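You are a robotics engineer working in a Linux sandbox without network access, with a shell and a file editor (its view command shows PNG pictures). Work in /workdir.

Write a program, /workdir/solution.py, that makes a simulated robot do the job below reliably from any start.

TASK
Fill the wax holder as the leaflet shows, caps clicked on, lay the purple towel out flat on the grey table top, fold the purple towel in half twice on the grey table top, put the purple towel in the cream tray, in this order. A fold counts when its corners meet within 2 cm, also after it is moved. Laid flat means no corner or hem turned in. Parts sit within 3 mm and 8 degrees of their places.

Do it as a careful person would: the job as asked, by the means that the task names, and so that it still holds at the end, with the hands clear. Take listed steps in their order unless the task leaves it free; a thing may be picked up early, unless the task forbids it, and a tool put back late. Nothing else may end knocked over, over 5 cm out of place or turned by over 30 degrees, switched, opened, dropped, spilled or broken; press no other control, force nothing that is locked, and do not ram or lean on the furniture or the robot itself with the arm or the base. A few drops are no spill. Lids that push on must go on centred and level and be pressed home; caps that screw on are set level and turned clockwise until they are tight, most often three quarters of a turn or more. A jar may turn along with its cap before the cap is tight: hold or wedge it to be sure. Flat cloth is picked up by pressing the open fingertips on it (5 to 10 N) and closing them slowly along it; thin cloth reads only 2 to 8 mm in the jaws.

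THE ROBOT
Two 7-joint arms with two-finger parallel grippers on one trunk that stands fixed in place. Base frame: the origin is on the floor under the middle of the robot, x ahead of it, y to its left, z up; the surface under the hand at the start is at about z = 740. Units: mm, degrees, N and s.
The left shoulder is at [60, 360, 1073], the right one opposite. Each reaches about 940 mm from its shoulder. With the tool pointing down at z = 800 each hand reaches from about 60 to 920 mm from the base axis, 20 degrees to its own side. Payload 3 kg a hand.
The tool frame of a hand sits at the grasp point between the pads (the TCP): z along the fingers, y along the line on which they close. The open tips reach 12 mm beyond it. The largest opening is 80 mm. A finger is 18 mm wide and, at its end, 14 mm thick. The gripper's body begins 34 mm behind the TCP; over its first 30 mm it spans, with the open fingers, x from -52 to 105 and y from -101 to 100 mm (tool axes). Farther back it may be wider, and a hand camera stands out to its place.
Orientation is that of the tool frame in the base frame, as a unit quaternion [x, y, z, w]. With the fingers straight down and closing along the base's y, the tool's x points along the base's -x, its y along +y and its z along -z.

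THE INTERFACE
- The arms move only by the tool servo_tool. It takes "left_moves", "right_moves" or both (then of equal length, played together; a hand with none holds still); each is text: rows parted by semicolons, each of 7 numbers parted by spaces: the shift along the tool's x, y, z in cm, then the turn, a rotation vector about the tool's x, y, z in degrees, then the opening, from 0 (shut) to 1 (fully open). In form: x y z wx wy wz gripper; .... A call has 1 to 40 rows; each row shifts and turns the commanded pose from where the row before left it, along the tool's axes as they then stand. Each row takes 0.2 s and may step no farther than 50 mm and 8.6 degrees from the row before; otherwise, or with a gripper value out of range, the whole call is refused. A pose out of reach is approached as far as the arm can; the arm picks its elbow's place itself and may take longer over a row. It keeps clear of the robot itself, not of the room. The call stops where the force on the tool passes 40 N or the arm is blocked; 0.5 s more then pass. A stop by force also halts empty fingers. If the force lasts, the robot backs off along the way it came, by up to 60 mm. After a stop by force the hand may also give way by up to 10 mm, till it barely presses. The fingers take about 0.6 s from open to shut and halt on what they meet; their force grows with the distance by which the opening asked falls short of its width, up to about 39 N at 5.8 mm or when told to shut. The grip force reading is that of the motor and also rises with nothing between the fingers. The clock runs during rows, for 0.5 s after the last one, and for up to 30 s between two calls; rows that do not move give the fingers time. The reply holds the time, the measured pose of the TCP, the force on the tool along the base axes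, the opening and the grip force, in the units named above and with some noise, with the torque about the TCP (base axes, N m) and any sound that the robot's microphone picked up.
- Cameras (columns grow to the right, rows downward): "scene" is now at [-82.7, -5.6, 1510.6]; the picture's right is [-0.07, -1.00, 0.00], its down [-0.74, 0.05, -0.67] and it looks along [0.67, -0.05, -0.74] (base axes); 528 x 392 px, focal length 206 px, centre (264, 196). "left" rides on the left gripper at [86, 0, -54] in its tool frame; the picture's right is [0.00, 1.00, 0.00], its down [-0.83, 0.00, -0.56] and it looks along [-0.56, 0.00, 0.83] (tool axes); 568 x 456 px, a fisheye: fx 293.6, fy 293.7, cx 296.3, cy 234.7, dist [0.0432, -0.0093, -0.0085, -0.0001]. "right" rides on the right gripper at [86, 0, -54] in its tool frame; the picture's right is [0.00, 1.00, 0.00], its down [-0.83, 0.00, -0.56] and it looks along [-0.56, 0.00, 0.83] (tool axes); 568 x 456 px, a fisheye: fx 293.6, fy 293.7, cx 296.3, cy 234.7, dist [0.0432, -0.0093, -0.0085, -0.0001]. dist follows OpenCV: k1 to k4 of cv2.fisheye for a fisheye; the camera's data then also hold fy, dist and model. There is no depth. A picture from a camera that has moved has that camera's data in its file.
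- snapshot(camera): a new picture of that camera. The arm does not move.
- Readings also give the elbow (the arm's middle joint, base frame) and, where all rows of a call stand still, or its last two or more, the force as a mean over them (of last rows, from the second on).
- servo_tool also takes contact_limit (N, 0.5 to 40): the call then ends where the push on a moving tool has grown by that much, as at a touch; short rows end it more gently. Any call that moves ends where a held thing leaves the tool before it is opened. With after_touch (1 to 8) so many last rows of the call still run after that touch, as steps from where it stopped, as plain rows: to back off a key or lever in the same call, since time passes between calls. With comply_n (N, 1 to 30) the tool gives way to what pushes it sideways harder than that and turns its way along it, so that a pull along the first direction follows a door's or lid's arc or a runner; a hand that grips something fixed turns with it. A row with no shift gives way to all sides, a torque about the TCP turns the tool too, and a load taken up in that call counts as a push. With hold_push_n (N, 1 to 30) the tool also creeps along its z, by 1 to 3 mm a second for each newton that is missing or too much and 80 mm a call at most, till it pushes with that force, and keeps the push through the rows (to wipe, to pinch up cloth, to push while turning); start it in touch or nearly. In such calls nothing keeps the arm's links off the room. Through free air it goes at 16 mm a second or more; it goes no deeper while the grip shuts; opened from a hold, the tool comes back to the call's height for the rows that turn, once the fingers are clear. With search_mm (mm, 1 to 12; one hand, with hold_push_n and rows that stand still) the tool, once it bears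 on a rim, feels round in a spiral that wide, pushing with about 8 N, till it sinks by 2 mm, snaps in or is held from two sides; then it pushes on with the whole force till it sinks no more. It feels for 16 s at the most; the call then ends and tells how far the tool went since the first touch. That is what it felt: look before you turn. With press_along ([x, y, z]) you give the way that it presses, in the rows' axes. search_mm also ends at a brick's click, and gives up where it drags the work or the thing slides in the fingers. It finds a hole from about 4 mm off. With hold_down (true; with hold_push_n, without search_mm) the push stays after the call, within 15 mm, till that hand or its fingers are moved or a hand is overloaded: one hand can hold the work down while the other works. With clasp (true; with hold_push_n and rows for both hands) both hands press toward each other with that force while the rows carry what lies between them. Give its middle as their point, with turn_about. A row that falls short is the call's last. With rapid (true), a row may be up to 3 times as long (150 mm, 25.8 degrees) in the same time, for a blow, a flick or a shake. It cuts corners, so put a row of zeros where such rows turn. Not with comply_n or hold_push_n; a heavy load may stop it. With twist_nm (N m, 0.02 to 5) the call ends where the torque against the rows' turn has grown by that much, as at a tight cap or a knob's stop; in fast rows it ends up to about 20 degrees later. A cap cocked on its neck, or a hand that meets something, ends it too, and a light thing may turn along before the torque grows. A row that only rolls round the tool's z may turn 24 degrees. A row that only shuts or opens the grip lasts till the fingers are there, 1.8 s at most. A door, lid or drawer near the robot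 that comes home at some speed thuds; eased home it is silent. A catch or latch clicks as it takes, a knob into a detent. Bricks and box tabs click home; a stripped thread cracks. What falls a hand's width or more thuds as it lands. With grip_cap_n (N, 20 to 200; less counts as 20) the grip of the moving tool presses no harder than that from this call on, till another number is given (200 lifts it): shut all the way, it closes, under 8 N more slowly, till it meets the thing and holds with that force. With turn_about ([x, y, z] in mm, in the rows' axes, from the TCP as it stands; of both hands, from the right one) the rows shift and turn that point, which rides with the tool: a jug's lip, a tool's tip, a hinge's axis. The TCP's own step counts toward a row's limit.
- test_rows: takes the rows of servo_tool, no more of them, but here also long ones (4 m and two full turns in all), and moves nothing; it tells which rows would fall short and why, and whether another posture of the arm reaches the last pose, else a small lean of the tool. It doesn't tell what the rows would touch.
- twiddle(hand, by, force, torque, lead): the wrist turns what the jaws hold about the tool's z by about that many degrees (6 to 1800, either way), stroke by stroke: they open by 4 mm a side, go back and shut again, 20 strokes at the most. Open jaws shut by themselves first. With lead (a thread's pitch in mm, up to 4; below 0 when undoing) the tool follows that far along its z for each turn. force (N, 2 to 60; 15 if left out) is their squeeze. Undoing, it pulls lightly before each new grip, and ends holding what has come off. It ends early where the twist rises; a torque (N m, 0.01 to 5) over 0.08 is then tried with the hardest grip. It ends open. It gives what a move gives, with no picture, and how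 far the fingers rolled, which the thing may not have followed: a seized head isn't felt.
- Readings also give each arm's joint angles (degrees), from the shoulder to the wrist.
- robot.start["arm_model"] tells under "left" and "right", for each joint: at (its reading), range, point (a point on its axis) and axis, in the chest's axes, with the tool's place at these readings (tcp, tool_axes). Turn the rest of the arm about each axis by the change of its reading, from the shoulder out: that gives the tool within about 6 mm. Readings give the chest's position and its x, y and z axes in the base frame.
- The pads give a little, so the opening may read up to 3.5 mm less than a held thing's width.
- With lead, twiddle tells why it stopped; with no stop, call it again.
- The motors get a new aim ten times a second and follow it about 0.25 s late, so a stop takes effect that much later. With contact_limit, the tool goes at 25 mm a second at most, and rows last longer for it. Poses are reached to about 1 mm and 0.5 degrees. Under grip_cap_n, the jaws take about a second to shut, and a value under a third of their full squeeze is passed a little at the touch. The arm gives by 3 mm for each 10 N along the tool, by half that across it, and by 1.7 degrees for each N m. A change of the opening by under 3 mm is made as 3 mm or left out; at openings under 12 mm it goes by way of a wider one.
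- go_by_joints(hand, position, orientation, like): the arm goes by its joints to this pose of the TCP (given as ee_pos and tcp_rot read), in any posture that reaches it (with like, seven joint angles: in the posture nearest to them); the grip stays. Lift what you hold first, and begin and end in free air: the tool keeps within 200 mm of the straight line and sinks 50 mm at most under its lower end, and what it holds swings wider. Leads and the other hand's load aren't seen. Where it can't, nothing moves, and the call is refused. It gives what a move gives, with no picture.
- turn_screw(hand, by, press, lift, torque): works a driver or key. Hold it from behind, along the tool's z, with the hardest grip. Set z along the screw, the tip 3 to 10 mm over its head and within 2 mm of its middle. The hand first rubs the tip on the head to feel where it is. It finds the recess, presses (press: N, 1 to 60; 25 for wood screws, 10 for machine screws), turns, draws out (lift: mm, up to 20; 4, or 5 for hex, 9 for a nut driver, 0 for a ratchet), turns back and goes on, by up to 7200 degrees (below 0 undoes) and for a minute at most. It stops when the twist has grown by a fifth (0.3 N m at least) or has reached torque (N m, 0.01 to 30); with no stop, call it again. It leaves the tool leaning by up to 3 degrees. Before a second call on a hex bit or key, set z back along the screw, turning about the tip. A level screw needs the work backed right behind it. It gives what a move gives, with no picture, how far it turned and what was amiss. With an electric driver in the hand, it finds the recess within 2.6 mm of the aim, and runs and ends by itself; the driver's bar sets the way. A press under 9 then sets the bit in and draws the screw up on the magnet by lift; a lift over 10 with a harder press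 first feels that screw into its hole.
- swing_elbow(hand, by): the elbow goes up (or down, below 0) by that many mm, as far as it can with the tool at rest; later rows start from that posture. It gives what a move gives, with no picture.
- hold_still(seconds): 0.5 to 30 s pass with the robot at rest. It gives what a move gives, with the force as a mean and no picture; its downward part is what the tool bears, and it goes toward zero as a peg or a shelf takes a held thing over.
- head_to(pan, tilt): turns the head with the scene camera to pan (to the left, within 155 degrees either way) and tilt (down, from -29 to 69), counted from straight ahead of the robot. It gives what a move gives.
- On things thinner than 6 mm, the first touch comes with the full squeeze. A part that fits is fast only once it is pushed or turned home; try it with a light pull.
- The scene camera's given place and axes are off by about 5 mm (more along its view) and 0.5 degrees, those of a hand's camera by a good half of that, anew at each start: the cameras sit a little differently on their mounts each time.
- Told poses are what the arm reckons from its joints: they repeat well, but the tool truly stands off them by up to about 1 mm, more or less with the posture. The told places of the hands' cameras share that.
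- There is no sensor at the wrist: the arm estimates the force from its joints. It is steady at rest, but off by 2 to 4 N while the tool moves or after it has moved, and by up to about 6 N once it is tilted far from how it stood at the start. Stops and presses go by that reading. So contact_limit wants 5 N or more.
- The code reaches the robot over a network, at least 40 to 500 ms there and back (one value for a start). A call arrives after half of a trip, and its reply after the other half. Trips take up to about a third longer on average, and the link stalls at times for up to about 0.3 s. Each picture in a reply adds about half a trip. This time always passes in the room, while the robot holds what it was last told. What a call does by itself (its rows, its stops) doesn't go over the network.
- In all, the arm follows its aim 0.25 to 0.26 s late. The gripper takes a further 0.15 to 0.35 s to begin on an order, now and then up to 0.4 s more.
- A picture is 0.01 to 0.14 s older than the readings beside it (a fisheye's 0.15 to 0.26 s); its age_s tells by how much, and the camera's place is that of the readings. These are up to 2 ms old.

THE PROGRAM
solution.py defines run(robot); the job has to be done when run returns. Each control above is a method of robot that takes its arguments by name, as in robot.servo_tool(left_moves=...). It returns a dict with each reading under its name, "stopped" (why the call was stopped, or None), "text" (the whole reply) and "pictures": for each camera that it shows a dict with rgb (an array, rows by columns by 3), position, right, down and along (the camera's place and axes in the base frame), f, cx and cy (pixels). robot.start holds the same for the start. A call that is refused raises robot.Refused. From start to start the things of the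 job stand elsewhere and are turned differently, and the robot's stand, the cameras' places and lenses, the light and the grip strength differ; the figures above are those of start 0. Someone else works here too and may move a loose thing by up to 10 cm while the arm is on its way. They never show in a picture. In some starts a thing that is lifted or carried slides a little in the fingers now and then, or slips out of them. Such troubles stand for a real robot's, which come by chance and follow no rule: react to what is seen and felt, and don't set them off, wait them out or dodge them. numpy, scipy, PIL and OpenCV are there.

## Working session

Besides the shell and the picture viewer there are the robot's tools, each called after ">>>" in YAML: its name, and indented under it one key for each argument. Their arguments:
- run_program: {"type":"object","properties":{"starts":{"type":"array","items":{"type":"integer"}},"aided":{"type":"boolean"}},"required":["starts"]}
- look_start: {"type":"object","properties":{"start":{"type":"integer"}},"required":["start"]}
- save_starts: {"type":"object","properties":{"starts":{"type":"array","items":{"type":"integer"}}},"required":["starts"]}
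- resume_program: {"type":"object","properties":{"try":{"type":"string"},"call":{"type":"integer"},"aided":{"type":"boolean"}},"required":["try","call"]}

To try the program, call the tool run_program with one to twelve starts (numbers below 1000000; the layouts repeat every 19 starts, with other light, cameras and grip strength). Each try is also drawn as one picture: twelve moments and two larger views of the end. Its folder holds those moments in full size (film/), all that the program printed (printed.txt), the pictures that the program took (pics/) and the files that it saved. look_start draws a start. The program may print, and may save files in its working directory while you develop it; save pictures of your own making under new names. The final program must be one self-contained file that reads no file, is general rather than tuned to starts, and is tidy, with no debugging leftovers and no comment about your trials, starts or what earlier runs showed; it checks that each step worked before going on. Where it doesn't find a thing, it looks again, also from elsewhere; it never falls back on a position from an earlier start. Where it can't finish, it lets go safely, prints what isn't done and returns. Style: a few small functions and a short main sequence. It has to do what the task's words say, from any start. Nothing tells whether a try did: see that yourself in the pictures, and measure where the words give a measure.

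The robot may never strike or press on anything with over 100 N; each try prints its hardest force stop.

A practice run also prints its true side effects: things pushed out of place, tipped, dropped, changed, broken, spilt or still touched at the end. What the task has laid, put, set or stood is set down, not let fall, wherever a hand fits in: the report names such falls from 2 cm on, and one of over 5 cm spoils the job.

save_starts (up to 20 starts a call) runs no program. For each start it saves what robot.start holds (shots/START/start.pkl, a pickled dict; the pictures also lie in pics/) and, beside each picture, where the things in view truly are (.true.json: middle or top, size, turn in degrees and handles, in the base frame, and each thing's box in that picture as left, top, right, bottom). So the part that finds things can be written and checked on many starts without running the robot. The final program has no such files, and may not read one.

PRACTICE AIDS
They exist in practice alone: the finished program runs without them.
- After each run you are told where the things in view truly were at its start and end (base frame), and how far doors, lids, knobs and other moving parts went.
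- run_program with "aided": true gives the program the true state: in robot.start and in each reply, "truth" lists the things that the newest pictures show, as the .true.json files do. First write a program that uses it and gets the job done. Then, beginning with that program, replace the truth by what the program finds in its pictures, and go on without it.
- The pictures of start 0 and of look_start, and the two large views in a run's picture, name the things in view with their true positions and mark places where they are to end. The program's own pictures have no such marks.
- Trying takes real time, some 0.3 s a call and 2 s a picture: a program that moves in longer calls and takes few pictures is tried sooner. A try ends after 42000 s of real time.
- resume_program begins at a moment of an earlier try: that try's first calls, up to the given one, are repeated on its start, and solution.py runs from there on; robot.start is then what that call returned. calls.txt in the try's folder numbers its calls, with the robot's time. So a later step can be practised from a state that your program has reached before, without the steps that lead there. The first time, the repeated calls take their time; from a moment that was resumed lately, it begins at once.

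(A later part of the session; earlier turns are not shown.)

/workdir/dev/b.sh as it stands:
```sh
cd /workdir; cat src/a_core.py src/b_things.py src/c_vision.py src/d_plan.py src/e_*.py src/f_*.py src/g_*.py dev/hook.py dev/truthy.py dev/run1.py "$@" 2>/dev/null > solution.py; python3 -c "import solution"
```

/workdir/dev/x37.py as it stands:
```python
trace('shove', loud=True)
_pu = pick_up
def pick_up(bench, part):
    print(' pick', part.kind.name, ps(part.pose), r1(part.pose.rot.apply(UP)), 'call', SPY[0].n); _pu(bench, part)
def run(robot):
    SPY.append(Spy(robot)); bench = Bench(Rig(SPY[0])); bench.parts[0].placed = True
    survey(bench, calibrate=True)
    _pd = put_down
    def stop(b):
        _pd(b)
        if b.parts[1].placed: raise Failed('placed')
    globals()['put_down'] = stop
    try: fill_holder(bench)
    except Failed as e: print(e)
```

```bash
cd /workdir && sed -n 261,520p src/e_holder.py; cat src/g_main.py
```

```text
        if grips:
            bench.use(hand)
        for grip in grips:
            options = placings(bench, part, grip.tool.inv() * part.pose, grip.width, grip.unfit, spots, least + 110)
            repeats = sum(grip.tool.near(old, 25, 18) for old in part.tried)
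            plans += [(grip.cost + cost + 80 * repeats, grip, tool) for cost, tool, _ in options if repeats < 3]
        for _, grip, tool in ranked(plans)[:40]:
            load = (grip.tool.inv() * part.pose).apply(part.kind.skin)
            if bench.rig.can(hand, bench.route_to(grip.tool) + bench.space([part]).route(grip.tool, tool, load)):
                part.tried.append(grip.tool)
                return grip
    shove(bench, part)
    raise Surprise("the %s had to be moved" % part.kind.name)


def touch(bench, tool):
    """Lower the shut fingertips on what stands below a pose."""
    bench.follow(bench.route_to(tool.raised(30), 0))
    bench.move([Way(*tool.raised(-4))], step=3, contact_limit=6)


def shoves(bench, part, hand):
    """Ways for a hand to slide a low part under its fingertips to where it can be gripped, with their costs."""
    points, space = part.pose.apply(part.kind.skin), bench.space([part], hand)
    top = at(part.pose.apply(part.kind.solids[0].corners.mean(0)), points[:, 2].max() + 12)
    room, axis = room_on_table(bench.corner, bench.things([part])), heading(part.pose.rot.apply(UP))
    tools = [Pose(top, facing(*angles)) for angles in product(axis + np.arange(0, 360, 30), range(-45, 46, 15), (-20, 0, 20))]
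    tools = [tool for _, tool in ranked((space.cost(tool, 0) - tool.tilt(), tool) for tool in tools)[:24]]
    for turn, by in product(range(0, 360, 180 if part.kind.round and lying(part.pose) else 45), (40, 100, 160)):
        shifts = np.linspace(0, about("z", axis + turn).apply([by, 0, 0]), by // 30 + 1)
        if top[2] < TABLE + 60 and room_at(room, points + shifts[1:, None]).min() > 0:
            costs = [max(space.cost(Pose(top + shift, tool.rot), 0) for shift in shifts) - tool.tilt() for tool in tools]
            for cost, tool in ranked(zip(costs, tools))[:1]:
                grips = space.grips(part.kind, Pose(part.pose.pos + shifts[-1], part.pose.rot))
                cost += min([grip.cost for grip in grips] + [500]) - 2 * room_at(room, top + shifts)[-1].clip(max=110)
                yield cost, hand, tool, shifts[-1]


def shove(bench, part):
    for _, hand, tool, shift in ranked(way for hand in SIDE for way in shoves(bench, part, hand))[:1]:
        bench.use(hand)
        touch(bench, tool)
        bench.move([Way(bench.tool().pos + shift)], step=8, hold_push_n=5)
        return bench.rise()
    raise Failed("the %s can't be reached" % part.kind.name)


def find_open_end(bench, part):
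    """Tell from close by which way round a fallen cap lies: its open end shows a rim and is darker inside."""
    options = []
    for pose in (part.pose, part.pose * Pose(2 * part.kind.middle, UPSIDE_DOWN)):
        mouth, score = -pose.rot.apply(UP), 0.25
        if mouth[2] > -0.5:
            eye = at(pose.pos + 110 * mouth, TABLE + 75)
            tools = [Pose(eye + about("z", yaw).apply([86, 0, 0]), facing(yaw, -20 * mouth[2]))
                     for yaw in heading(-mouth) + np.array([0, -45, 45])]
            hand, tool = min(product(SIDE, tools), key=lambda one: strain(*one) + 20 * (one[0] != bench.hand))
            bench.use(hand)
            view = bench.look_from(tool)
            score = fit([view], part.kind.rim, pose, bench.things([part]), slack=[1, 1, 0, 0, 0, 1], reaches=(4, 2)).score
            score += 0.1 * np.log(view.level / (1 + sample(view.soft, view.project([pose.pos])).max()))
        options.append((-score, pose))
    part.pose = ranked(options)[0][1]


def held_pose(view, kind, pose):
    """A gripped part's pose in the tool frame, as the hand's camera sees it."""
    found = fit([view], kind.in_shade, view.tool * pose, slack=[0.5, 0.5, 0.5, 0, 0, 0], reaches=(6, 3, 2))
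    return view.tool.inv() * found.pose


def slide_of(view, kind, pose):
    """How far a gripped part has slid from a pose, down or along the fingers, in the tool frame."""
    start = view.tool * pose
    fits = [fit([view], kind.in_shade, frame * nudge([0, 0, by, 0, 0, 0]) * frame.inv() * start,
                slack=[0.1, 0.1, 1, 0, 0, 0], frame=frame, reaches=(4, 2))
            for frame in (Pose(start.pos, DOWN), view.tool) for by in range(0, 31, 3)]
    best = max(fits, key=lambda found: found.score)
    slide = view.tool.rot.inv().apply(best.pose.pos - start.pos)
    return slide * (best.score > fits[0].score + 0.1 or np.linalg.norm(fits[0].pose.pos - best.pose.pos) < 2)


def seen_close(bench, part):
    """The pose of the part below the hand, by whichever of its looks suits the light there."""
    view, kind = bench.rig.look(bench.hand), part.kind
    fits = [fit([view], looks, part.pose, bench.things([part]), [5, 5, 0, 0, 0, 5 * (lying(part.pose) or not kind.round)])
            for looks in (CAP.rim if kind is CAP and part.pose.tilt() > 135 else kind, kind.in_shade)]
    for found in sorted(fits, key=lambda found: -found.score):
        if found.score > 0.3 and np.linalg.norm(found.pose.pos - part.pose.pos) < 8:
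            return found.pose
    raise Surprise("the %s is not where it was" % kind.name)


def pick_up(bench, part):
    grip = choose_grip(bench, part)
    rig, hand, kind = bench.rig, bench.hand, part.kind
    top = part.pose.apply(kind.skin)[:, 2].max()
    bench.follow(bench.route_to(grip.tool.raised(top + 30 - grip.tool.pos[2]), grip.width + 14))
    seen = seen_close(bench, part)
    aim = seen * part.pose.inv() * grip.tool
    bench.follow([Way(at(aim.pos, rig.pos(hand)[2]), aim.rot), Way(aim.pos)], contact_limit=8)
    rig.stay([hand], 0)
    if abs(rig.width(hand) - grip.width) > 4:
        rig.stay([hand], grip.width + 14)
        raise Surprise("the %s is not in the jaws" % kind.name)
    view = rig.look(hand)
    off = aim.inv() * view.tool
    held = (aim * nudge(np.r_[off.pos, off.rot.as_rotvec(degrees=True)] * [1, 0, 1, 0, 1, 0])).inv() * seen
    bench.hold = Hold(hand, part, held, grip.width, grip.unfit, held_pose(view, kind, held))
    part.pose = None


def note_sliding(bench, view):
    hold = bench.hold
    slide = slide_of(view, hold.part.kind, hold.first_seen)
    if np.linalg.norm(slide) > 2:
        shift = Pose(slide, Rotation.identity())
        bench.hold = hold._replace(pose=shift * hold.pose, first_seen=shift * hold.first_seen)


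def let_go(bench, room):
    bench.rig.stay([bench.hand], bench.hold.width + room)
    bench.hold = None
    bench.rise()


def set_on_table(bench, tool):
    bench.follow(bench.route_to(tool.raised(25)))
    bench.move([Way(*tool.raised(-5))], step=3, contact_limit=6)
    let_go(bench, 20)


def seen_seat(bench, part, view):
    """Where the part is to go, from a close view of the holder and, for a cap, of the part below it."""
    found = fit([view], HOLDER, bench.holder, bench.in_view([HOLDER]), slack=[5, 5, 0, 0, 0, 3])
    if found.seen > 15:
        if found.score < 0.4 or np.linalg.norm(found.pose.pos - bench.holder.pos) > 10:
            raise Surprise("the holder is not where it was")
        bench.holder = found.pose
    base = bench.base_of(part)
    if not base:
        return bench.holder * part.seat
    below = fit([view], base.kind, bench.holder * base.seat, bench.in_view([base]),
                slack=[0.3, 0.3, 0, 0, 0, 0.5], reaches=(4, 2))
    return below.pose * base.seat.inv() * part.seat


def aim_at(seat, hold, tool):
    """The pose of the tool, turned as little as may be, that puts the held part on the seat."""
    spin = heading((seat.inv() * tool * hold.pose).rot.apply([1, 0, 0]))
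    return seat * standing(0, 0, spin if hold.part.kind.round else spin - wrap(spin, 180), 0) * hold.pose.inv()


def lower_in(bench, part, tool):
    """Lower the held part onto its seat and press a cap home, trying a little aside where it meets a rim."""
    rig, base = bench.rig, bench.base_of(part)
    rim = (base.seat.pos[2] + base.kind.height if base else HOLDER.height) - part.seat.pos[2]
    for aside in ((0, 0), (0, 0), (1.6, 0), (-1.6, 0), (0, 1.6), (0, -1.6), (3.2, 0), (-3.2, 0)):
        bench.follow([Way(*tool.raised(rim + 6))], step=15)
        tool = aim_at(seen_seat(bench, part, rig.look(bench.hand)), bench.hold, tool)
        aim = Pose(tool.pos + about("z", heading(tool.rot.apply([1, 0, 0]))).apply([*aside, 0]), tool.rot)
        bench.follow([Way(*aim.raised(rim + 4))])
        bench.move([Way(*aim.raised(-2))], step=3, contact_limit=9)
        if base:
            part.snapped = bench.tool().pos[2] < tool.pos[2] + rim - 4 and press(bench, 26)
        if base and part.snapped or bench.tool().pos[2] < tool.pos[2] + (4 if base else 8):
            return
        bench.move([Way(at(bench.tool().pos, tool.pos[2] + rim + 35))], step=10)
        note_sliding(bench, rig.look(bench.hand))
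        tool = aim_at(bench.holder * part.seat, bench.hold, tool)
    bench.hold = bench.hold._replace(unfit=True)
    raise Surprise("the %s does not go in" % part.kind.name)


def press(bench, force):
    """Press straight down; tell whether a cap snapped home."""
    snapped = bench.rig.heard("snap")
    bench.rig.stay([bench.hand], rows=8, hold_push_n=force, press_along=bench.tool().rot.inv().apply(-UP).tolist())
    return snapped or bench.rig.heard("snap")


def choose_placing(bench):
    """The best placing of the held part that the arm reaches, if need be from a fresh posture."""
    hand, part, held, width, unfit, _ = bench.hold
    least, seater = best_hand(bench, part)
    options = ranked(placings(bench, part, held, width, unfit, free_spots(bench, part, seater), min(least, 150) + 110, 12))
    for get_ready in (bench.use, bench.park):
        get_ready(hand)
        for _, tool, seated in options:
            if bench.rig.can(hand, bench.route_to(tool)):
                return tool, seated
    raise Failed("there is no place for the %s" % part.kind.name)


def put_down(bench):
    """Put the held part on its seat or, where this grip does not allow that, on the table."""
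    hand, part, held = bench.hold[:3]
    tool, seated = choose_placing(bench)
    bench.follow(bench.route_to(tool)[:-1])
    view = bench.rig.look(hand)
    note_sliding(bench, view)
    if not seated:
        set_on_table(bench, (tool * held * bench.hold.pose.inv()))
        return survey(bench)
    lower_in(bench, part, aim_at(seen_seat(bench, part, view), bench.hold, tool))
    let_go(bench, 8)
    part.placed = (not part.snapped or on_its_seat(bench, part, [bench.rig.look(hand)])
                   or on_its_seat(bench, part, holder_views(bench, 950)))
    if not part.placed:
        raise Surprise("the %s does not sit right" % part.kind.name)


def press_cap_home(bench, part):
    """Press a cap that was not heard to snap with the shut fingertips, and feel whether it is home."""
    bench.use(best_hand(bench, part)[1])
    space, top = bench.space([part, bench.base_of(part)]), (bench.holder * part.seat).apply(part.kind.height * UP)
    tools = [leaning(bench.hand, top + 12 * UP, facing(yaw), 35) for yaw in range(0, 360, 30)]
    for _, tool in ranked((space.cost(tool, 0) - tool.tilt(), tool) for tool in tools)[:1]:
        touch(bench, tool)
        part.snapped = press(bench, 30) or abs(bench.tool().apply(corners_of(fingers(0)))[:, 2].min() - top[2]) < 3
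        bench.rise()
    part.placed = part.snapped
    if not part.placed:
        raise Surprise("the %s does not sit right" % part.kind.name)


def fill_holder(bench):
    for part in bench.parts:
        lost = False
        for attempt in range(12):
            try:
                if lost:
                    lost = survey(bench, thorough=True)
                if not part.placed:
                    if not bench.hold:
                        if part.kind.hollow and (attempt or lying(part.pose)):
                            find_open_end(bench, part)
                        pick_up(bench, part)
                    put_down(bench)
                if part.placed and not part.snapped:
                    press_cap_home(bench, part)
            except Surprise as surprise:
                print("looking again:", surprise)
                lost = True
            if part.placed and part.snapped:
                break
        else:
            raise Failed("the %s is not in its place" % part.kind.name)


# ---------------------------------------------------------------- the job

def leave(bench):
    """Put down what is still held and take both hands clear."""
    with looking_again():
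        if bench.hold:
            bench.use(bench.hold.hand)
            for spot in free_spots(bench, bench.hold.part, bench.hand)[:1]:
                set_on_table(bench, Pose(at(spot, TABLE), bench.tool().rot))
        lay_down(bench)
        for hand in SIDE:
            bench.park(hand)


def run(robot):
    bench = Bench(Rig(robot))
    to_do = ["fill the wax holder", "lay out and fold the towel and put it in the tray"]
    try:
        survey(bench, calibrate=True)
        calibrate_right(bench)
        find_tray(bench)
        fill_holder(bench)
        del to_do[0]
        put_towel_away(bench)
        print("done")
    except (Failed, Surprise) as trouble:
        print("%s; not done: %s" % (trouble, "; ".join(to_do)))
    leave(bench)
```

```bash
cd /workdir && sed -i 's/bench.parts\[0\].placed = True$/bench.parts[0].placed = True; bench.holder = standing(586, 277, 114)/' dev/x37.py && sh dev/b.sh dev/x37.py && cat src/f_sight.py src/f_towel.py
```

```text
# ---------------------------------------------------------------- seeing the towel

TOWEL_LENGTH, TOWEL_WIDTH = 409.0, 296.0
Tip = namedtuple("Tip", "doubt index point outward")


def towel_outline(views, middle, height):
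    """The towel's outline at a height above the table, counter-clockwise, a point for each millimetre."""
    grid = middle + 1.5 * np.stack(np.mgrid[-260:260, -260:260], -1)
    cloth = np.full(grid.shape[:2], 2.0)
    for view in views:
        pixels, seen = view.level_plane(grid, height)
        cloth = np.where(seen, np.minimum(cloth, sample(view.likeness("purple"), pixels)), cloth)
    points = largest_patch(ndimage.binary_closing((cloth > 0.5) & (cloth < 2), iterations=2), grid)
    if len(points) < 100:
        raise Surprise("the towel is not in view")
    points = ndimage.gaussian_filter1d(points, 1.2, axis=0, mode="wrap")
    points = points[::int(np.sign(cv2.contourArea(points.astype(np.float32), oriented=True)))]
    run = np.r_[0, np.cumsum(np.linalg.norm(np.diff(points, axis=0), axis=1))]
    return np.stack([np.interp(np.arange(run[-1] + 1), run, column) for column in points.T], 1)


def tip_at(outline, index):
    """Judge a point of an outline as a corner of the towel: two straight hems that meet about square."""
    hems = [np.take(outline, index + way * np.arange(6, 40), 0, mode="wrap") - outline[index] for way in (1, -1)]
    doubt, runs = 0, []
    for hem in hems:
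        run = unit(hem[17:].mean(0) - hem[:17].mean(0))
        aside = hem @ [run[1], -run[0]]
        doubt, runs = doubt + 4 * aside.std() + 2 * abs(aside.mean()), runs + [run]
    angle = (heading(runs[1]) - heading(runs[0])) % 360
    return Tip(doubt + max(0.6 * (angle - 90), 0.2 * (85 - angle), 0), index, outline[index], -unit(runs[0] + runs[1]))


def tips_of(outline):
    """The places where an outline may show a corner of the towel."""
    tips = [tip_at(outline, index) for index in range(len(outline))]
    doubts = np.array([tip.doubt for tip in tips])
    return [tips[i] for i in np.flatnonzero(doubts == ndimage.minimum_filter1d(doubts, 51, mode="wrap")) if doubts[i] < 50]


def bulk_at(views, tip):
    """How much the cloth at a tip stands up from the table, as a fold does and a corner doesn't."""
    inward = [about("z", turn).apply(at(-tip.outward, 0))[:2] for turn in (-20, 0, 20)]
    spots = np.concatenate([tip.point + depth * np.array(inward) for depth in range(8, 33, 6)])
    high, low = ([view.project(np.insert(spots, 2, TABLE + height, axis=1)) for view in views] for height in (35, 5))
    filled = np.min([sample(view.likeness("purple"), pixels) for view, pixels in zip(views, high)], axis=0)
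    shades = [np.log(sample(view.soft, pixels).sum(1) + 1) for view, pixels in zip(views, low)]
    return filled.mean() + 1.5 * (shades[0] - shades[-1]).std()


def corners_in(outline):
    """Where the edges of about a rectangle meet: near left, near right, far right, far left.

    The edges are read a little way from the corners, which may be bent up.
    """
    turn, corners = about("z", wrap(cv2.minAreaRect(outline.astype(np.float32))[2], 90)).as_matrix()[:2, :2], []
    for signs in ([-1, 1], [-1, -1], [1, -1], [1, 1]):
        points = outline @ turn * signs
        tip = points[points.sum(1).argmax()]
        on_edge = (tip - points < 20) & (abs(tip - points - 38) < 14)[:, ::-1]
        corner = [np.median([tip[axis], *points[on_edge[:, axis], axis]]) for axis in (0, 1)]
        corners.append(turn @ np.multiply(corner, signs))
    return np.array(corners)


def sides_of(corners):
    """The lengths of the near, right, far and left sides."""
    return np.linalg.norm(np.roll(corners, -1, 0) - corners, axis=1)


def ahead_of(corners):
    return unit(corners[2:].sum(0) - corners[:2].sum(0))


def doubt_at(outline, point):
    return tip_at(outline, np.linalg.norm(outline - point, axis=1).argmin()).doubt


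def area_of(outline):
    """The share of the whole towel that an outline takes in."""
    return cv2.contourArea(outline.astype(np.float32)) / TOWEL_LENGTH / TOWEL_WIDTH


def lies_flat(outline):
    """Whether an outline is that of the whole towel, long side ahead, with no corner or hem turned in."""
    corners = corners_in(outline)
    return (area_of(outline) > 0.975 and max(doubt_at(outline, corner) for corner in corners) < 25
            and np.allclose(sides_of(corners), [TOWEL_WIDTH - 2, TOWEL_LENGTH + 3] * 2, atol=17))


# ---------------------------------------------------------------- handling the towel

AHEAD, ACROSS = np.eye(3)[:2]
PINCH_LEVEL = TABLE + 15
TRAY_HALF, TRAY_FLOOR = (117.5, 137.5), 4
# The course that lays the hanging towel toward the robot: how far ahead of the near hem's place, and how high.
COURSE = [(440, 1180), (440, 1155), (300, 1050), (185, 950), (97, 850), (60, 795), (40, 768)]
Corner = namedtuple("Corner", "hand tip hem")


def leaning(hand, pos, rot, most=55):
    """A pose of the tool, leant ahead or back as little as lets the arm reach it with ease."""
    poses = [(abs(angle), Pose(pos, about("y", angle) * rot)) for angle in sorted(range(-most, most + 1, 5), key=abs)]
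    return min(poses, key=lambda pose: 1.5 * pose[0] + strain(hand, pose[1]))[1]


def lane_of(bench):
    """The right and left bounds of the free stretch of table between the tray and the holder."""
    return bench.tray.apply(TRAY.skin)[:, 1].max(), bench.holder.apply(HOLDER.skin)[:, 1].min()


def tray_frame(bench):
    """The tray's frame, with x to the right, where the folded towel's open side goes, and y ahead, where its hems go."""
    return bench.tray * standing(0, 0, -90, 0)


def from_tray(bench, points):
    return tray_frame(bench).inv().apply(np.insert(points, 2, TABLE, axis=1))[:, :2]


def within_rim(bench, points):
    """How far points lie inside the tray's rim."""
    return (TRAY_HALF - abs(from_tray(bench, points))).min(1)


def leaflet_foot(bench, y):
    """How far ahead the towel can lie at a place in the lane."""
    ends = bench.leaflet.apply(LEAFLET.solids[0].corners[[2, 1]])
    return np.interp([y - TOWEL_WIDTH / 2, y + TOWEL_WIDTH / 2], ends[:, 1], ends[:, 0]).min()


def far_limit(bench, y):
    """How far ahead the upright hands can work at a place in the lane."""
    return min(745, leaflet_foot(bench, y) - 105)


def towel_place(bench):
    """Where the middle of the flat towel's near hem is to lie, for the hands to work on it most easily."""
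    right, left = lane_of(bench)
    spaces, options = [bench.space(hand=hand) for hand in SIDE], []
    for y in np.arange(right + 155, max(left - 150, right + 160), 8):
        x, far = min(max(bench.corner[0] + 20, 300), leaflet_foot(bench, y) - TOWEL_LENGTH - 3), far_limit(bench, y)
        costs = [space.cost(Pose(np.array([ahead, y + side * 125, z]), facing(-90 * side)), 50)
                 for space, side in zip(spaces, SIDE.values())
                 for ahead, z in ((x + 15, 760), (x + 60, 795), (x + 100, 850), (far - 90, 850), (far - 35, 772))]
        options.append((np.minimum(costs, 200).sum() + abs(y) / 5 + max(0, right + 195 - y), x, y))
    return np.array(min(options)[1:])


def carry(bench, ways, **limits):
    """Move hands that hold the towel."""
    arrived = bench.rig.move(ways, **{"step": 18, **limits})
    if not all(bench.rig.holds(hand) for hand in ways):
        raise Surprise("the towel slipped out")
    return arrived


def look_down(bench):
    """The views of both hands from above the towel."""
    rig, above = bench.rig, at(np.clip(bench.towel, [400, -330], [720, 250]), 1000)

    def hover():
        return rig.move({hand: [Way(at(rig.pos(hand), max(rig.pos(hand)[2], 950))),
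                                Way(*leaning(hand, above + 110 * side * ACROSS, facing(-90 * side, -10)), 80)]
                         for hand, side in SIDE.items()})

    arrived = hover()
    for hand in sorted(SIDE, key=lambda hand: rig.pos(hand)[0]):
        if not arrived or rig.wound(hand, 70):
            bench.park(hand)
            arrived = hover()
    return [rig.look(hand) for hand in SIDE]


def overlook(bench, height=4):
    """Find the towel's outline at a height above the table."""
    for _ in range(3):
        middle, bench.views = bench.towel, look_down(bench)
        outline = towel_outline(bench.views, middle, height)
        bench.towel = (outline.min(0) + outline.max(0)) / 2
        if np.linalg.norm(bench.towel - middle) < 70:
            break
    return outline


def find_towel(bench):
    """The towel's outline, looked for where it was last seen and then along the table."""
    for spot in [bench.towel, *([bench.place[0] + 200, y] for y in (bench.place[1], -330, 250))]:
        bench.towel = np.array(spot)
        with looking_again():
            return overlook(bench)
    raise Failed("the towel can't be found")


def release(bench, hands, opening, onward=np.zeros(3)):
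    """Open the jaws, the trailing finger at rest, and leave upward, brushing the hem onward."""
    rig = bench.rig
    stops = np.add([(0, 0), (0, 0), (0, 0), (0, 12), (40, 20), (40, 85)], [opening / 2, 0])
    rig.move({hand: [Way(*leaning(hand, rig.pos(hand) + by * onward + lift * UP, rig.rot(hand), 20 * (lift > 0)), opening)
                     for by, lift in stops] for hand in hands}, step=20)


def slide(bench, starts, ways):
    """Press on the cloth with the open fingertips and slide it over the table."""
    rig, hands = bench.rig, list(starts)
    if rig.move({hand: [Way(*start.raised(130), 80), Way(*start.raised(20))] for hand, start in starts.items()}):
        push = rig.touch_down({hand: [Way(*start)] for hand, start in starts.items()}, 4)
        rig.move({hand: [Way(at(way.pos, rig.pos(hand)[2]), way.rot) for way in ways[hand]] for hand in hands},
                 step=12, turn=6, hold_push_n=push)
        release(bench, hands, 80)


def pinch(bench, tools, opening, outward=None):
    """Press the open fingertips on the cloth and shut them along it; tell whether all hands hold it.

    Where a finger comes to stand on a heap, the hand leans till the outward one is down on the table.
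    """
    rig, hands = bench.rig, list(tools)
    if not rig.move({hand: [Way(*tool.raised(70), opening), Way(*tool.raised(30))] for hand, tool in tools.items()}):
        return False
    push = rig.touch_down({hand: [Way(*tool)] for hand, tool in tools.items()}, 7)
    for hand, tool in tools.items():
        heap = min(18, rig.pos(hand)[2] - tool.pos[2])
        if outward is not None and heap > 3:
            lean = np.degrees((heap + 2) / opening) * np.sign(tool.rot.apply(ACROSS)[:2] @ outward)
            rig.move({hand: [Way(rig.pos(hand) - 0.3 * heap * UP, tool.rot * about("x", lean))]}, turn=4)
            rig.stay([hand], rows=4, hold_push_n=push)
    rig.stay(hands, 0, hold_push_n=push)
    rig.move({hand: [Way(at(tool.pos, rig.pos(hand)[2] + 22))] for hand, tool in tools.items()}, step=10)
    rig.stay(hands, 0)
    if all(map(rig.holds, hands)):
        return True
    release(bench, hands, opening)


def corner_pinch(tip, turn, tilt):
    """The pose of the tool at a corner, turned from its bisector toward one of the hems."""
    inward = heading(tip.outward) + 180
    return Pose(at(tip.point, PINCH_LEVEL) + about("z", inward + turn / 4).apply([29, 0, 0]), facing(inward + turn, tilt))


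def corner_pinches(bench, hand, tip, hem):
    """Turns and tilts with which a hand can take a corner, the best first; hem is 1 or -1 for the hem to close across."""
    space, options = bench.space(hand=hand), []
    for turn, tilt in product((-60, -45, -30, 30, 45, 60), range(-30, 41, 10)):
        cost = space.cost(corner_pinch(tip, turn, tilt).raised(4), 60)
        options.append((cost + abs(tilt) + 2 * min(abs(turn + 45 * hem), 50), turn, tilt))
    return ranked(options)


def choose_corners(bench, outline, tried):
    """The likeliest two corners of a short hem, the far one first; failing that, one corner to draw the towel out by.

    What was tried before on a towel that lay much the same way counts for less.
    The better the towel is spread, the more is lost by any other hold than a short hem.
    """
    options, corners, stake = [], {hand: [] for hand in SIDE}, 1 + 12 * max(0, area_of(outline) - 0.84)
    for tip in tips_of(outline):
        doubt = tip.doubt + 16 * bulk_at(bench.views, tip) + 30 * (tip.point[0] < bench.corner[0])
        for hand, hem in product(SIDE, (1, -1)):
            for cost, _, _ in corner_pinches(bench, hand, tip, hem)[:1]:
                corners[hand].append((doubt + cost / 12, Corner(hand, tip, hem)))
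                options.append((doubt + cost / 12 + 65 * stake, [Corner(hand, tip, hem)]))
    for (one, left), (other, right) in product(*corners.values()):
        length, span = left.hem * (right.tip.index - left.tip.index) % len(outline), left.tip.point - right.tip.point
        if left.hem != right.hem and np.linalg.norm(span) > 170 and span[1] > -0.2 * abs(span[0]):
            misfit = max((length - 295) / 5 * stake, (275 - length) / 8, 0)
            options.append((one + other + misfit + 4 * right.hem, [left, right][::1 if span[0] > 0 else -1]))

    def mark(chosen):
        return np.r_[np.mean([corner.tip.point for corner in chosen], axis=0), 100 * len(chosen), 1000 * area_of(outline)]

    options = [(cost + 30 * sum(np.allclose(mark(chosen), old, atol=40) for old in tried), chosen) for cost, chosen in options]
    if not options:
        raise Surprise("the towel can't be reached")
    tried.append(mark(ranked(options)[0][1]))
    return ranked(options)[0][1]


def approach(rig, hand, tool):
    return [Way(at(rig.pos(hand), 915)), Way(at(tool.pos, 915), tool.rot, 52), Way(at(tool.pos, 840)), Way(*tool)]


def clear_pinch(bench, hand, tip, hem, among):
    """The first of the best pinches at a corner that the arm reaches, with room to spare beside the other arm."""
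    rig = bench.rig
    spare = 25 * rig.holds(OTHER[hand]) * SIDE[OTHER[hand]] * ACROSS
    for _, *grip in corner_pinches(bench, hand, tip, hem)[:among]:
        tool = corner_pinch(tip, *grip)
        if rig.can(hand, approach(rig, hand, Pose(tool.pos + spare, tool.rot))):
            return grip


def take_corner(bench, hand, tip, hem):
    """Pinch a corner, with a fresh close look before each try."""
    rig = bench.rig
    for opening in (52, 58, 46):
        grip = clear_pinch(bench, hand, tip, hem, 15)
        if grip is None or not rig.move({hand: approach(rig, hand, corner_pinch(tip, *grip))[:-1]}):
            break
        tips = tips_of(towel_outline([rig.look(hand)], tip.point, 6))
        again = min(tips, key=lambda one: one.doubt + np.linalg.norm(one.point - tip.point) / 2, default=None)
        if again is None or np.linalg.norm(again.point - tip.point) > 55:
            break
        tip, swing = again, wrap(heading(again.outward) - heading(tip.outward))
        tool = corner_pinch(tip, grip[0] - swing + np.clip(swing, -15, 15), grip[1])
        if gap(fingers(opening), tool.inv().apply(bench.space(hand=hand).obstacles)) < 3:
            break
        if pinch(bench, {hand: tool}, opening, tip.outward):
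            return
    raise Surprise("the towel's corner can't be taken")


def make_room(bench, corner):
    """Swing and lean the hand that holds one corner aside, as far as the other hand needs for the next."""
    hand, pivot = OTHER[corner.hand], at(corner.tip.point, 805)
    needed = corner_pinch(corner.tip, *corner_pinches(bench, *corner)[0][1:])
    hem, space = 0.95 * (at(bench.rig.pos(hand), 805) - pivot), bench.space(hand=hand)
    for swing in (0, 15, 30, 50, 75):
        swung, options = about("z", np.clip(wrap(90 * SIDE[hand] - heading(hem)), -swing, swing)).apply(hem), []
        for twist, lean in product((-25, 0, 25), (0, 12, 24)):
            aside = leaning(hand, pivot + swung, about("x", -lean * SIDE[hand]) * facing(heading(-swung) + twist), 20)
            room = min(gap(BODY, needed.raised(by).inv().apply(aside.apply(HAND.skin))) for by in (0, 80, 160))
            options.append((space.cost(aside, 20) + abs(lean - min(swing, 24)) / 2 + 3 * max(0, 45 - room), aside))
        for cost, aside in ranked(options)[:1]:
            if cost < 60 + swing and carry(bench, {hand: [Way(*aside)]}) and clear_pinch(bench, *corner, 3):
                return


def take_corners(bench, corners):
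    bench.park(OTHER[corners[0].hand])
    take_corner(bench, *corners[0])
    for corner in corners[1:]:
        make_room(bench, corner)
        take_corner(bench, *corner)


def take_off_tray(bench, outline):
    """Pinch a towel that has come to lie on the tray, well away from the rim."""
    contour = outline.astype(np.float32)
    spots = bench.towel + np.mgrid[-150:151:15, -150:151:15].reshape(2, -1).T
    inside = np.array([cv2.pointPolygonTest(contour, tuple(spot), True) for spot in spots])
    spot = spots[np.argmax(np.minimum(inside, abs(within_rim(bench, spots)) - 45))]
    bench.use("right")
    tool = Pose(at(spot, PINCH_LEVEL + 4), facing(90))
    if bench.rig.move({"right": approach(bench.rig, "right", tool)[:-1]}):
        pinch(bench, {"right": tool}, 60)


def draw_nearer(bench, outline):
    """Slide a spread towel whose best corners lie too far ahead toward the robot; tell whether that was needed."""
    corners = corners_in(outline)
    near_flaw, _, far_flaw, _ = abs(sides_of(corners) - TOWEL_WIDTH) + [
        doubt_at(outline, corners[i]) + doubt_at(outline, corners[i - 3]) for i in range(4)]
    y = corners[2:, 1].mean()
    by = corners[2:, 0].max() - far_limit(bench, y) - 35
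    if by < 15 or far_flaw > min(45, near_flaw - 15) or area_of(outline) < 0.6:
        return False
    starts = {hand: Pose(np.array([far_limit(bench, y) - 5, y + 85 * side, PINCH_LEVEL]), facing(-90 * side))
              for hand, side in SIDE.items()}
    slide(bench, starts, {hand: [Way(start.pos - by * AHEAD)] for hand, start in starts.items()})
    return True


def abreast(hands, x, y, z, span):
    """Ways that hold the towel's corners side by side, with the jaws across the hem, as far ahead as they reach."""
    ways = {hand: Way(*leaning(hand, np.array([x, y + SIDE[hand] * span / 2, z]), facing(-90 * SIDE[hand])))
            for hand in hands}
    if x > 700 and max(strain(hand, way) for hand, way in ways.items()) > 28:
        return abreast(hands, x - 10, y, z, span)
    return ways


def in_step(stops):
    """Each hand's ways, from a list of stops for the hands together."""
    return {hand: [stop[hand] for stop in stops] for hand in stops[0]}


def hang(bench, hands):
    """Lift the held corners till the towel hangs, and stretch the hem between them; return the hands' span."""
    rig, y, span = bench.rig, bench.place[1], 190 * (len(hands) - 1)
    x = np.clip(bench.place[0] + 200, 500, 620)
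    lifted, ends = {hand: Way(at(rig.pos(hand), 900), rig.rot(hand)) for hand in hands}, abreast(hands, x, y, 1180, span)
    half = {hand: path(hand, lifted[hand], [ends[hand]], np.inf, np.inf, 2)[0] for hand in hands}
    middle = np.mean([way.pos for way in half.values()], axis=0)
    half = {hand: Way(middle + max(span / 2, np.linalg.norm(way.pos - middle)) * unit(way.pos - middle), way.rot)
            for hand, way in half.items()}
    close = np.linalg.norm(lifted[hands[0]].pos - lifted[hands[-1]].pos) < span - 20
    limits = {"contact_limit": 15} if close else {}
    if carry(bench, in_step([lifted, half]), **limits) and carry(bench, in_step([ends])) and span:
        carry(bench, in_step([abreast(hands, x, y, 1180, 290)]), step=2, contact_limit=5)
    return span and np.linalg.norm(rig.pos("left") - rig.pos("right")) - 6


def lay_down(bench):
    """Lay what the hands hold of the towel at its place, drawing it toward the robot.

    Held by one hand or by a thick bunch, it may fall any way, so it is kept farther from the table's edge.
    """
    for _ in SIDE:
        hands = [hand for hand in SIDE if bench.rig.holds(hand)]
        if not hands:
            return
        (x, y), thickness = bench.place, max(map(bench.rig.width, hands))
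        if len(hands) == 1 or thickness > 7.5:
            x = max(x, bench.corner[0] + 80)
        with looking_again():
            if len(hands) == 1:
                bench.park(OTHER[hands[0]])
            span = hang(bench, hands)
            stops = [abreast(hands, min(x + ahead, 945 if span else 860), y, z, span) for ahead, z in COURSE]
            if not (carry(bench, in_step(stops), step=15) or carry(bench, in_step(stops[-3:]))):
                carry(bench, {hand: [Way(at(bench.rig.pos(hand), 790))] for hand in hands})
            release(bench, hands, np.clip(5 * thickness, 26, 80), -AHEAD)
            bench.towel = np.array([x + TOWEL_LENGTH / 2, y])


def lay_flat(bench):
    """Lay the towel out, again if need be, till it is flat; return its outline."""
    tried = []
    for _ in range(40):
        with looking_again():
            outline = find_towel(bench)
            if lies_flat(outline):
                return outline
            if within_rim(bench, outline).max() > 12:
                take_off_tray(bench, outline)
            else:
                outline = overlook(bench) if draw_nearer(bench, outline) else outline
                take_corners(bench, choose_corners(bench, outline, tried))
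        lay_down(bench)
    raise Failed("the towel does not lie flat")
```

```bash
cd /workdir && cat src/f_wfold.py
```

```text
# ---------------------------------------------------------------- folding

# How to fold: the layers taken, the grip (from the hem, from the sides, opening), the arc, and the size it leaves.
# The hands stop short by what their jaws have gathered, which shows in how much of the whole length is drawn taut.
# The first fold ends a little aside, since in the second the inner layer has the shorter way round.
# The second is gripped well in from the first crease, whose open end could catch on a fingertip.
Fold = namedtuple("Fold", "layers inside insets opening rise end_height whole aside size")
FIRST_FOLD = Fold(1, 15, (30, 30), 50, 105, 778, (428, 430), -13, (298, 207))
SECOND_FOLD = Fold(2, 44, (26, 46), 56, 55, 790, (304, 310), -4, (207, 149))
LAYER = 5.0
PRESSED = {2: 7.0, 4: 11.0}  # the thickness of so many layers under a fingertip that pins them
SQUEEZED = (137, 193)  # from a wall to the fingertips that push the folded towel against it


def hem_poses(corners, ahead, offset, insets, z):
    """The poses of both hands at the left and right corner of a hem."""
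    turn = about("z", heading(ahead))
    return {hand: Pose(at(corner, z) + turn.apply([offset[0], offset[1] - side * inset, 0]), turn * facing(-90 * side, 3))
            for (hand, side), corner, inset in zip(SIDE.items(), corners, insets)}


def corners_below(bench, layers):
    """The towel's corners, each as the hand on its side sees it."""
    left, right = (corners_in(towel_outline([bench.rig.look(hand)], bench.towel, layers * LAYER)) for hand in SIDE)
    return np.array([left[0], right[1], right[2], left[3]])


def astride(pin, inward, opening, layers):
    """The pose that has the inner fingertip at a place on the folded towel and the outer one on the table beside it."""
    lean = Rotation.from_rotvec(np.arcsin(PRESSED[layers] / (max(opening, 34) + 14)) * np.cross(inward, UP))
    return Pose(pin.pos + PRESSED[layers] * UP + lean.apply(12 * UP - max(opening, 16) / 2 * inward), lean * pin.rot)


def scoop(rig, pins, inward, opening, layers):
    """Pin the towel with one finger and gather its edge with the other; tell whether all hands hold all layers.

    The jaws lag behind the arm, so they get their orders a row early.
    """
    def stances(openings, lift=0, early=0):
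        return {hand: [Way(*astride(pin.raised(lift), inward, one, layers), max(0, one - early)) for one in openings]
                for hand, pin in pins.items()}

    if not rig.move(stances([opening], 25)):
        raise Surprise("the towel's edge can't be reached")
    push = rig.touch_down(stances([opening]), 1 + 2.5 * layers)
    pins = {hand: pins[hand].raised(rig.pos(hand)[2] - way.pos[2]) for hand, (way,) in stances([opening]).items()}
    rig.move(stances([*range(opening - 4, 19, -4), 0], early=4), hold_push_n=push)
    rig.stay(pins, 0)
    return min(map(rig.width, pins)) > 2 + 1.8 * layers


def grip_hem(bench, near, ahead, how, opening):
    """Pinch a single hem or scoop up a double one at its near corners; tell whether both hands hold it."""
    tools = hem_poses(near, ahead, (how.inside, 0), how.insets, PINCH_LEVEL if how.layers == 1 else TABLE)
    if how.layers == 1:
        return pinch(bench, tools, opening)
    if scoop(bench.rig, tools, at(ahead, 0), opening, how.layers):
        return True
    release(bench, SIDE, opening)


def take_hem(bench, outline, how):
    """Take the near hem at both ends, with a close look before each try; return the towel's corners."""
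    for opening in how.opening + 4 * np.arange(4):
        corners = corners_in(outline)
        above = hem_poses(corners[:2], ahead_of(corners), (15, 0), how.insets, 880)
        bench.rig.move({hand: [Way(*tool, opening)] for hand, tool in above.items()})
        near = corners_below(bench, how.layers)[:2]
        if np.allclose(near, corners[:2], atol=15) and grip_hem(bench, near, ahead_of(corners), how, opening):
            return corners
        outline = overlook(bench, how.layers * LAYER)
    raise Surprise("the towel's hem can't be taken")


def swing_over(bench, starts, far_corners, how, arc):
    """Carry the hem along a part of an arc to the far corners, given in shares of its length and its height."""
    ahead = unit(far_corners[0] - far_corners[1])[::-1] * [1, -1]
    short = 0.85 * (how.whole - (far_corners - [starts[hand].pos[:2] for hand in SIDE]) @ ahead)
    ends = hem_poses(far_corners - np.outer(short, ahead), ahead, (0, how.aside), how.insets, how.end_height)
    ways = {hand: [] for hand in SIDE}
    for hand, (share, height) in product(SIDE, arc):
        start, end = starts[hand], ends[hand]
        pos = start.pos + share * (end.pos - start.pos) + height * how.rise * UP
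        turn = Rotation.from_rotvec(share * (end.rot * start.rot.inv()).as_rotvec())
        ways[hand].append(Way(*leaning(hand, pos, turn * start.rot)))
    if not carry(bench, ways, step=20):
        raise Surprise("the hem can't be carried over")


def lay_hem(rig, onward):
    """Set the hem down and slowly open the jaws, the trailing finger at rest on the towel, for it to fall flat."""
    rig.move({hand: [Way(rig.pos(hand) - 16 * UP)] for hand in SIDE}, step=6)
    stops = [(min(by, 30), 0) for by in range(0, 37, 2)] + [(30, 90)]
    rig.move({hand: [Way(rig.pos(hand) + at(by * onward, lift), opening=rig.width(hand) + 9 + 2 * by) for by, lift in stops]
              for hand in SIDE}, step=15)


def is_folded(outline, how, slack=14):
    """Whether an outline has the size that a true fold leaves, and is about as full."""
    sides = np.sort(sides_of(corners_in(outline)))
    return area_of(outline) * how.layers > 0.5 - slack / 350 and np.allclose(sides, sorted(how.size * 2), atol=slack)


def fold(bench, outline, how):
    """Fold the near hem onto the far one; return the new outline."""
    rig, corners = bench.rig, take_hem(bench, outline, how)
    ahead, (far, y) = ahead_of(corners), corners[2:].mean(0)
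    back = max(30, far - min(745, far_limit(bench, y) + 35)) * ahead
    starts = hem_poses([rig.pos(hand)[:2] - back for hand in SIDE], ahead, (0, 0), (0, 0), 776)
    carry(bench, {hand: [Way(*leaning(hand, *start))] for hand, start in starts.items()})
    starts = {hand: Pose(rig.pos(hand), start.rot) for hand, start in starts.items()}
    expected = corners - back
    swing_over(bench, starts, expected[:1:-1], how, [(0.15, 0.55), (0.35, 1), (0.62, 0.85)])
    seen = corners_below(bench, how.layers)
    if not np.allclose(seen[2:], expected[2:], atol=35):
        raise Surprise("the towel's far hem has moved")
    swing_over(bench, starts, seen[:1:-1], how, [(0.88, 0.12), (1, 0)])
    lay_hem(rig, ahead)
    bench.towel = seen[2:].mean(0) - ahead * how.size[1] / 2
    outline = overlook(bench, 2 * how.layers * LAYER)
    overshoot = max((corners_in(outline)[2:] - seen[2:]) @ ahead)
    if not is_folded(outline, how) or overshoot > 13 * how.layers:
        raise Surprise("the fold's corners don't meet")
    return outline


def spin(bench, outline):
    """Press on the folded towel with the open right hand and turn it, its open edge to the left; return its outline.

    A last pull toward the crease draws out the ripples.
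    """
    corners, (x, y) = corners_in(outline), bench.place
    start = Pose(at(corners.mean(0), PINCH_LEVEL + 7), facing(heading(ahead_of(corners))))
    right, left = lane_of(bench)
    roomy = np.array([x + 170, max(y, right + 187)])
    bench.towel = np.array([max(roomy[0], min(590, far_limit(bench, y) - 135)), min(roomy[1] - 35, left - 215)])
    bench.use("right")
    slide(bench, {"right": start}, {"right": [Way(roomy, start.rot), Way(roomy, facing(108)), Way(bench.towel, facing(95))]})
    bench.park("right")
    outline = overlook(bench, 2 * LAYER)
    if not np.allclose(sides_of(corners_in(outline)), FIRST_FOLD.size[::-1] * 2, atol=25):
        raise Surprise("the folded towel did not turn")
    return outline


def see_stack(bench, slack=30):
    """Look down on the twice folded towel and on the tray, which slides easily; return the towel's outline."""
    bench.views = [bench.look_from(leaning("right", at(bench.towel, 960), facing(90, -20)))]
    outline, tray = towel_outline(bench.views, bench.towel, 4 * LAYER), fit(bench.views, TRAY, bench.tray)
    bench.towel, bench.tray = outline.mean(0), tray.pose if tray.score > 0.45 else bench.tray
    if not is_folded(outline, SECOND_FOLD, slack):
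        raise Surprise("the towel has come unfolded")
    return outline


def stack_corner(bench, outline):
    """Where the four corners of the twice folded towel lie, in the tray's frame."""
    x, y = from_tray(bench, outline).T
    far = y[x > x.max() - 45].max()
    return np.array([x[y > far - 35].max(), far])


def shortfall(bench, outline):
    """How far the top corner lies short of those below it; the top layer's edge shows as a drop in brightness."""
    (view,), (x, y) = bench.views, stack_corner(bench, outline)
    slope, back, along = np.mgrid[-0.3:0.71:0.05, 0:45:0.5, 2:22]
    pixels = view.project(tray_frame(bench).apply(np.stack([x - back + slope * along, y - along, np.full(back.shape, 24)], -1)))
    cloth, shade = sample(view.likeness("purple"), pixels) > 0.6, np.log(sample(view.rgb.sum(2), pixels) + 1)
    drop = ndimage.gaussian_filter1d(np.where(cloth, shade, np.median(shade[cloth]) - 0.2), 2, axis=1, order=1)
    drop = (drop.clip(-0.03, 0.03) * (back - slope * along > 6)).mean(2).max(0)
    edges = (drop == ndimage.maximum_filter1d(drop, 9)) & (drop > max(0.0135, 0.6 * drop.max()))
    return back[0, edges, 0].max(initial=0)


def square_up(bench, outline, axis, wall):
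    """Push the towel by its fold against a wall of the tray, which evens up the layers; return its outline."""
    rig, frame, toward, points = bench.rig, tray_frame(bench), np.eye(2)[axis], from_tray(bench, outline)
    start = np.where(toward, points.min(0) - 14, points.mean(0) + 8)
    rot = leaning("right", frame.apply(at(start, 20)), frame.rot * facing(180 - 90 * axis), 30).rot
    tips = (frame.rot.inv() * rot).apply(corners_of(fingers(0)[:1]))
    low, inside = 3 + TRAY_FLOOR * (wall > 0) - tips[:, 2].min(), 4 - wall - tips[:, axis].min()
    start[axis] = max(start[axis], inside) if wall > 0 else start[axis]
    end = np.where(toward, wall - SQUEEZED[axis], start)

    def ways(*stops):
        return {"right": [Way(frame.apply(at(*stop)), rot, 80 - 20 * axis) for stop in stops]}

    if rig.move(ways((start, 110), (start, 50))):
        rig.move(ways((start, low)), step=5, contact_limit=6)
        if rig.pos("right")[2] < TABLE + low + 12:
            rig.move(ways((end, low)), step=5, contact_limit=10)
            rig.move(ways((end - 25 * toward, low + 1)), step=8)
    rig.move({"right": [Way(at(rig.pos("right"), 850))]}, step=15)
    return see_stack(bench)


def turn_to_tray(bench, outline):
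    """Slide the twice folded towel beside the tray, its open side toward it; return its outline."""
    corners, frame = corners_in(outline), tray_frame(bench)
    start = Pose(at(corners.mean(0), PINCH_LEVEL + 14), facing(heading(ahead_of(corners)) + 90))
    beside = frame.apply([-TRAY_HALF[0] - 140, 0, 0])
    clear = np.array([beside[0], max(beside[1], start.pos[1])])
    slide(bench, {"right": start}, {"right": [Way(clear, start.rot), Way(beside, frame.rot * facing(90))]})
    bench.towel = beside[:2]
    outline = see_stack(bench)
    if not np.allclose(np.ptp(from_tray(bench, outline), axis=0), SECOND_FOLD.size[::-1], atol=45):
        raise Surprise("the folded towel did not turn")
    return outline


def draw_flat(bench):
    """Open the right hand with its outer finger at rest, so that the inner one draws the gathered edge flat."""
    rig, push = bench.rig, bench.rig.push_for(["right"], 4)
    rig.stay(["right"], rows=4, hold_push_n=push)
    ways = [Way(rig.tool("right").apply([0, by, 0]), opening=min(80, 20 + 2 * by)) for by in range(2, 37, 2)]
    rig.move({"right": ways}, hold_push_n=push)
    rig.move({"right": [Way(rig.pos("right") + 90 * UP)]}, step=15)


def gather(bench, outline):
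    """Take the folded towel by its hems with the right hand; tell whether all layers are held."""
    rig, corners = bench.rig, corners_in(outline)
    turn = about("z", heading(ahead_of(corners)))
    rig.move({"right": [Way(at(corners[2], 895) + turn.apply([-36, 48, 0]), turn * facing(90), 80)]})
    corner = corners_in(towel_outline([rig.look("right")], bench.towel, 3 * LAYER))[2]
    if not np.allclose(corner, corners[2], atol=15):
        return False
    if scoop(rig, {"right": Pose(at(corner, TABLE) + turn.apply([-76, 48, 0]), turn * facing(90))}, -turn.apply(AHEAD), 80, 4):
        return True
    rig.move({"right": [Way(rig.pos("right") + 8 * UP, turn * facing(90))]})
    draw_flat(bench)


def lay_in_tray(bench):
    """Lift the gathered towel and trail it into the tray."""
    frame, start = tray_frame(bench), bench.rig.pos("right")
    lift = [Way(at(start - inward * AHEAD, z)) for inward, z in ((5, 805), (60, 905), (120, 990))]
    lay = [Way(*leaning("right", at(frame.apply([28, 105 - inward, 0]), z), frame.rot * facing(180)))
           for inward, z in ((170, 990), (170, 905), (110, 850), (50, 805), (0, 776))]
    if not (carry(bench, {"right": lift + lay}, turn=6) or carry(bench, {"right": lay[-1:]})):
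        raise Surprise("the towel can't be carried to the tray")
    draw_flat(bench)
    bench.towel = bench.tray.pos[:2]


def stroke(bench, spot, length):
    """Press lightly on the folded towel at a spot in the tray's frame and stroke it toward its open side."""
    rig, frame = bench.rig, tray_frame(bench)
    start = leaning("right", frame.apply(at(spot, 30)), frame.rot * facing(180), 30)
    if rig.move({"right": [Way(*start.raised(80), 20), Way(*start.raised(35))]}):
        push = rig.touch_down({"right": [Way(*start)]}, 2)
        rig.move({"right": [Way(rig.pos("right") + length * frame.rot.apply([1, -0.2, 0]))]}, step=3, hold_push_n=push)
        rig.move({"right": [Way(rig.pos("right") + 80 * UP)]}, step=10)
    return see_stack(bench)


def even_up(bench, outline, walls):
    """Bring the folded towel's corners together against walls of the tray; return its outline.

    The top layer lies too high for a wall, so it is stroked up to it, and its corner is patted down.
    """
    for axis, wall in walls:
        outline = square_up(bench, outline, axis, wall)
    for count in range(len(walls) + 1):
        if stack_corner(bench, outline)[0] > wall + 1 or count and shortfall(bench, outline) < 11:
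            break
        outline = stroke(bench, stack_corner(bench, outline) - (59, 46), 11)
    if stack_corner(bench, outline)[0] < wall + 1:
        outline = stroke(bench, stack_corner(bench, outline) - (30, 34), 1)
    if shortfall(bench, outline) > 18:
        raise Surprise("the folded towel's corners don't meet")
    return outline


def put_in_tray(bench, outline):
    find_tray(bench)
    outline = even_up(bench, turn_to_tray(bench, outline), [(0, -TRAY_HALF[0])])
    for _ in range(3):
        if gather(bench, outline):
            lay_in_tray(bench)
        outline = see_stack(bench, 16)
        if within_rim(bench, outline).min() > -5:
            return even_up(bench, outline, [(axis, TRAY_HALF[axis] - 3) for axis in (1, 0)])
    raise Surprise("the towel is not in the tray")


def put_towel_away(bench):
    bench.towel = bench.cloth[:, :2].mean(0)
    bench.cloth = bench.cloth[:0]
    bench.place = towel_place(bench)
    for _ in range(8):
        with looking_again():
            outline = fold(bench, lay_flat(bench), FIRST_FOLD)
            outline = fold(bench, spin(bench, outline), SECOND_FOLD)
            return put_in_tray(bench, outline)
        lay_down(bench)
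    raise Failed("the towel is not folded and in the tray")
```

>>> resume_program:
  try: "133_start470"
  call: 77
  aided: true

```text
start 470: the program ran to its end; ended at 370 s after 106 calls; force stops 0; side effects: none; picture: runs/136_start470/film.png
truly, at the start (base frame, mm): wooden holder middle [586.0, 277.0, 757.0], turned 114.0 degrees; yellow wax cartridge middle [762.0, 263.0, 800.0], turned -47.0 degrees; pink wax cartridge middle [824.0, 201.0, 800.0], turned -55.0 degrees; green oil bottle middle [738.0, 435.0, 788.0], turned -162.0 degrees; blue talc shaker middle [825.0, 86.0, 780.0], turned 164.0 degrees; cartridge cap middle [727.0, 370.0, 753.0], turned -108.0 degrees; cartridge cap middle [829.0, 363.0, 753.0], turned 154.0 degrees; talc cap middle [831.0, 450.0, 748.0], turned -161.0 degrees; purple towel middle [686.0, -42.0, 771.0], its own corners [[611.0, -94.0, 743.0], [719.0, -42.0, 744.0], [796.0, 65.0, 756.0], [555.0, -4.0, 745.0]], 26% lying open; grey table top top [810.0, 0.0, 740.0], turned -90.0 degrees; cream tray inside top [615.0, -335.0, 744.0], turned -90.0 degrees; cream tray middle [615.0, -335.0, 754.0], turned -90.0 degrees
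truly, at the end (base frame, mm): wooden holder middle [586.0, 277.0, 757.0], turned 114.0 degrees; yellow wax cartridge middle [573.0, 231.0, 806.0], turned -66.0 degrees; pink wax cartridge middle [542.0, 298.0, 806.0], turned -66.0 degrees; green oil bottle middle [738.0, 435.0, 788.0], turned -162.0 degrees; blue talc shaker middle [825.0, 86.0, 780.0], turned 164.0 degrees; cartridge cap middle [727.0, 370.0, 753.0], turned -108.0 degrees; cartridge cap middle [829.0, 363.0, 753.0], turned 154.0 degrees; talc cap middle [831.0, 450.0, 748.0], turned -161.0 degrees; purple towel middle [686.0, -42.0, 771.0], its own corners [[611.0, -94.0, 743.0], [719.0, -42.0, 744.0], [796.0, 65.0, 756.0], [555.0, -4.0, 745.0]], 26% lying open; grey table top top [810.0, 0.0, 740.0], turned -90.0 degrees; cream tray inside top [615.0, -335.0, 744.0], turned -90.0 degrees; cream tray middle [615.0, -335.0, 754.0], turned -90.0 degrees
 pick pink cartridge [844.1,192.6,761.7] y-34 t90 [0.7,-0.7,0.0] call 18
  shove 
looking again: the pink cartridge had to be moved
 pick pink cartridge [780.0,262.8,761.7] y-63 t90 [0.7,-0.7,0.0] call 55
 pick pink cartridge [592.8,602.5,761.7] y-90 t90 [-0.0,-1.0,0.0] call 84
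placed
```

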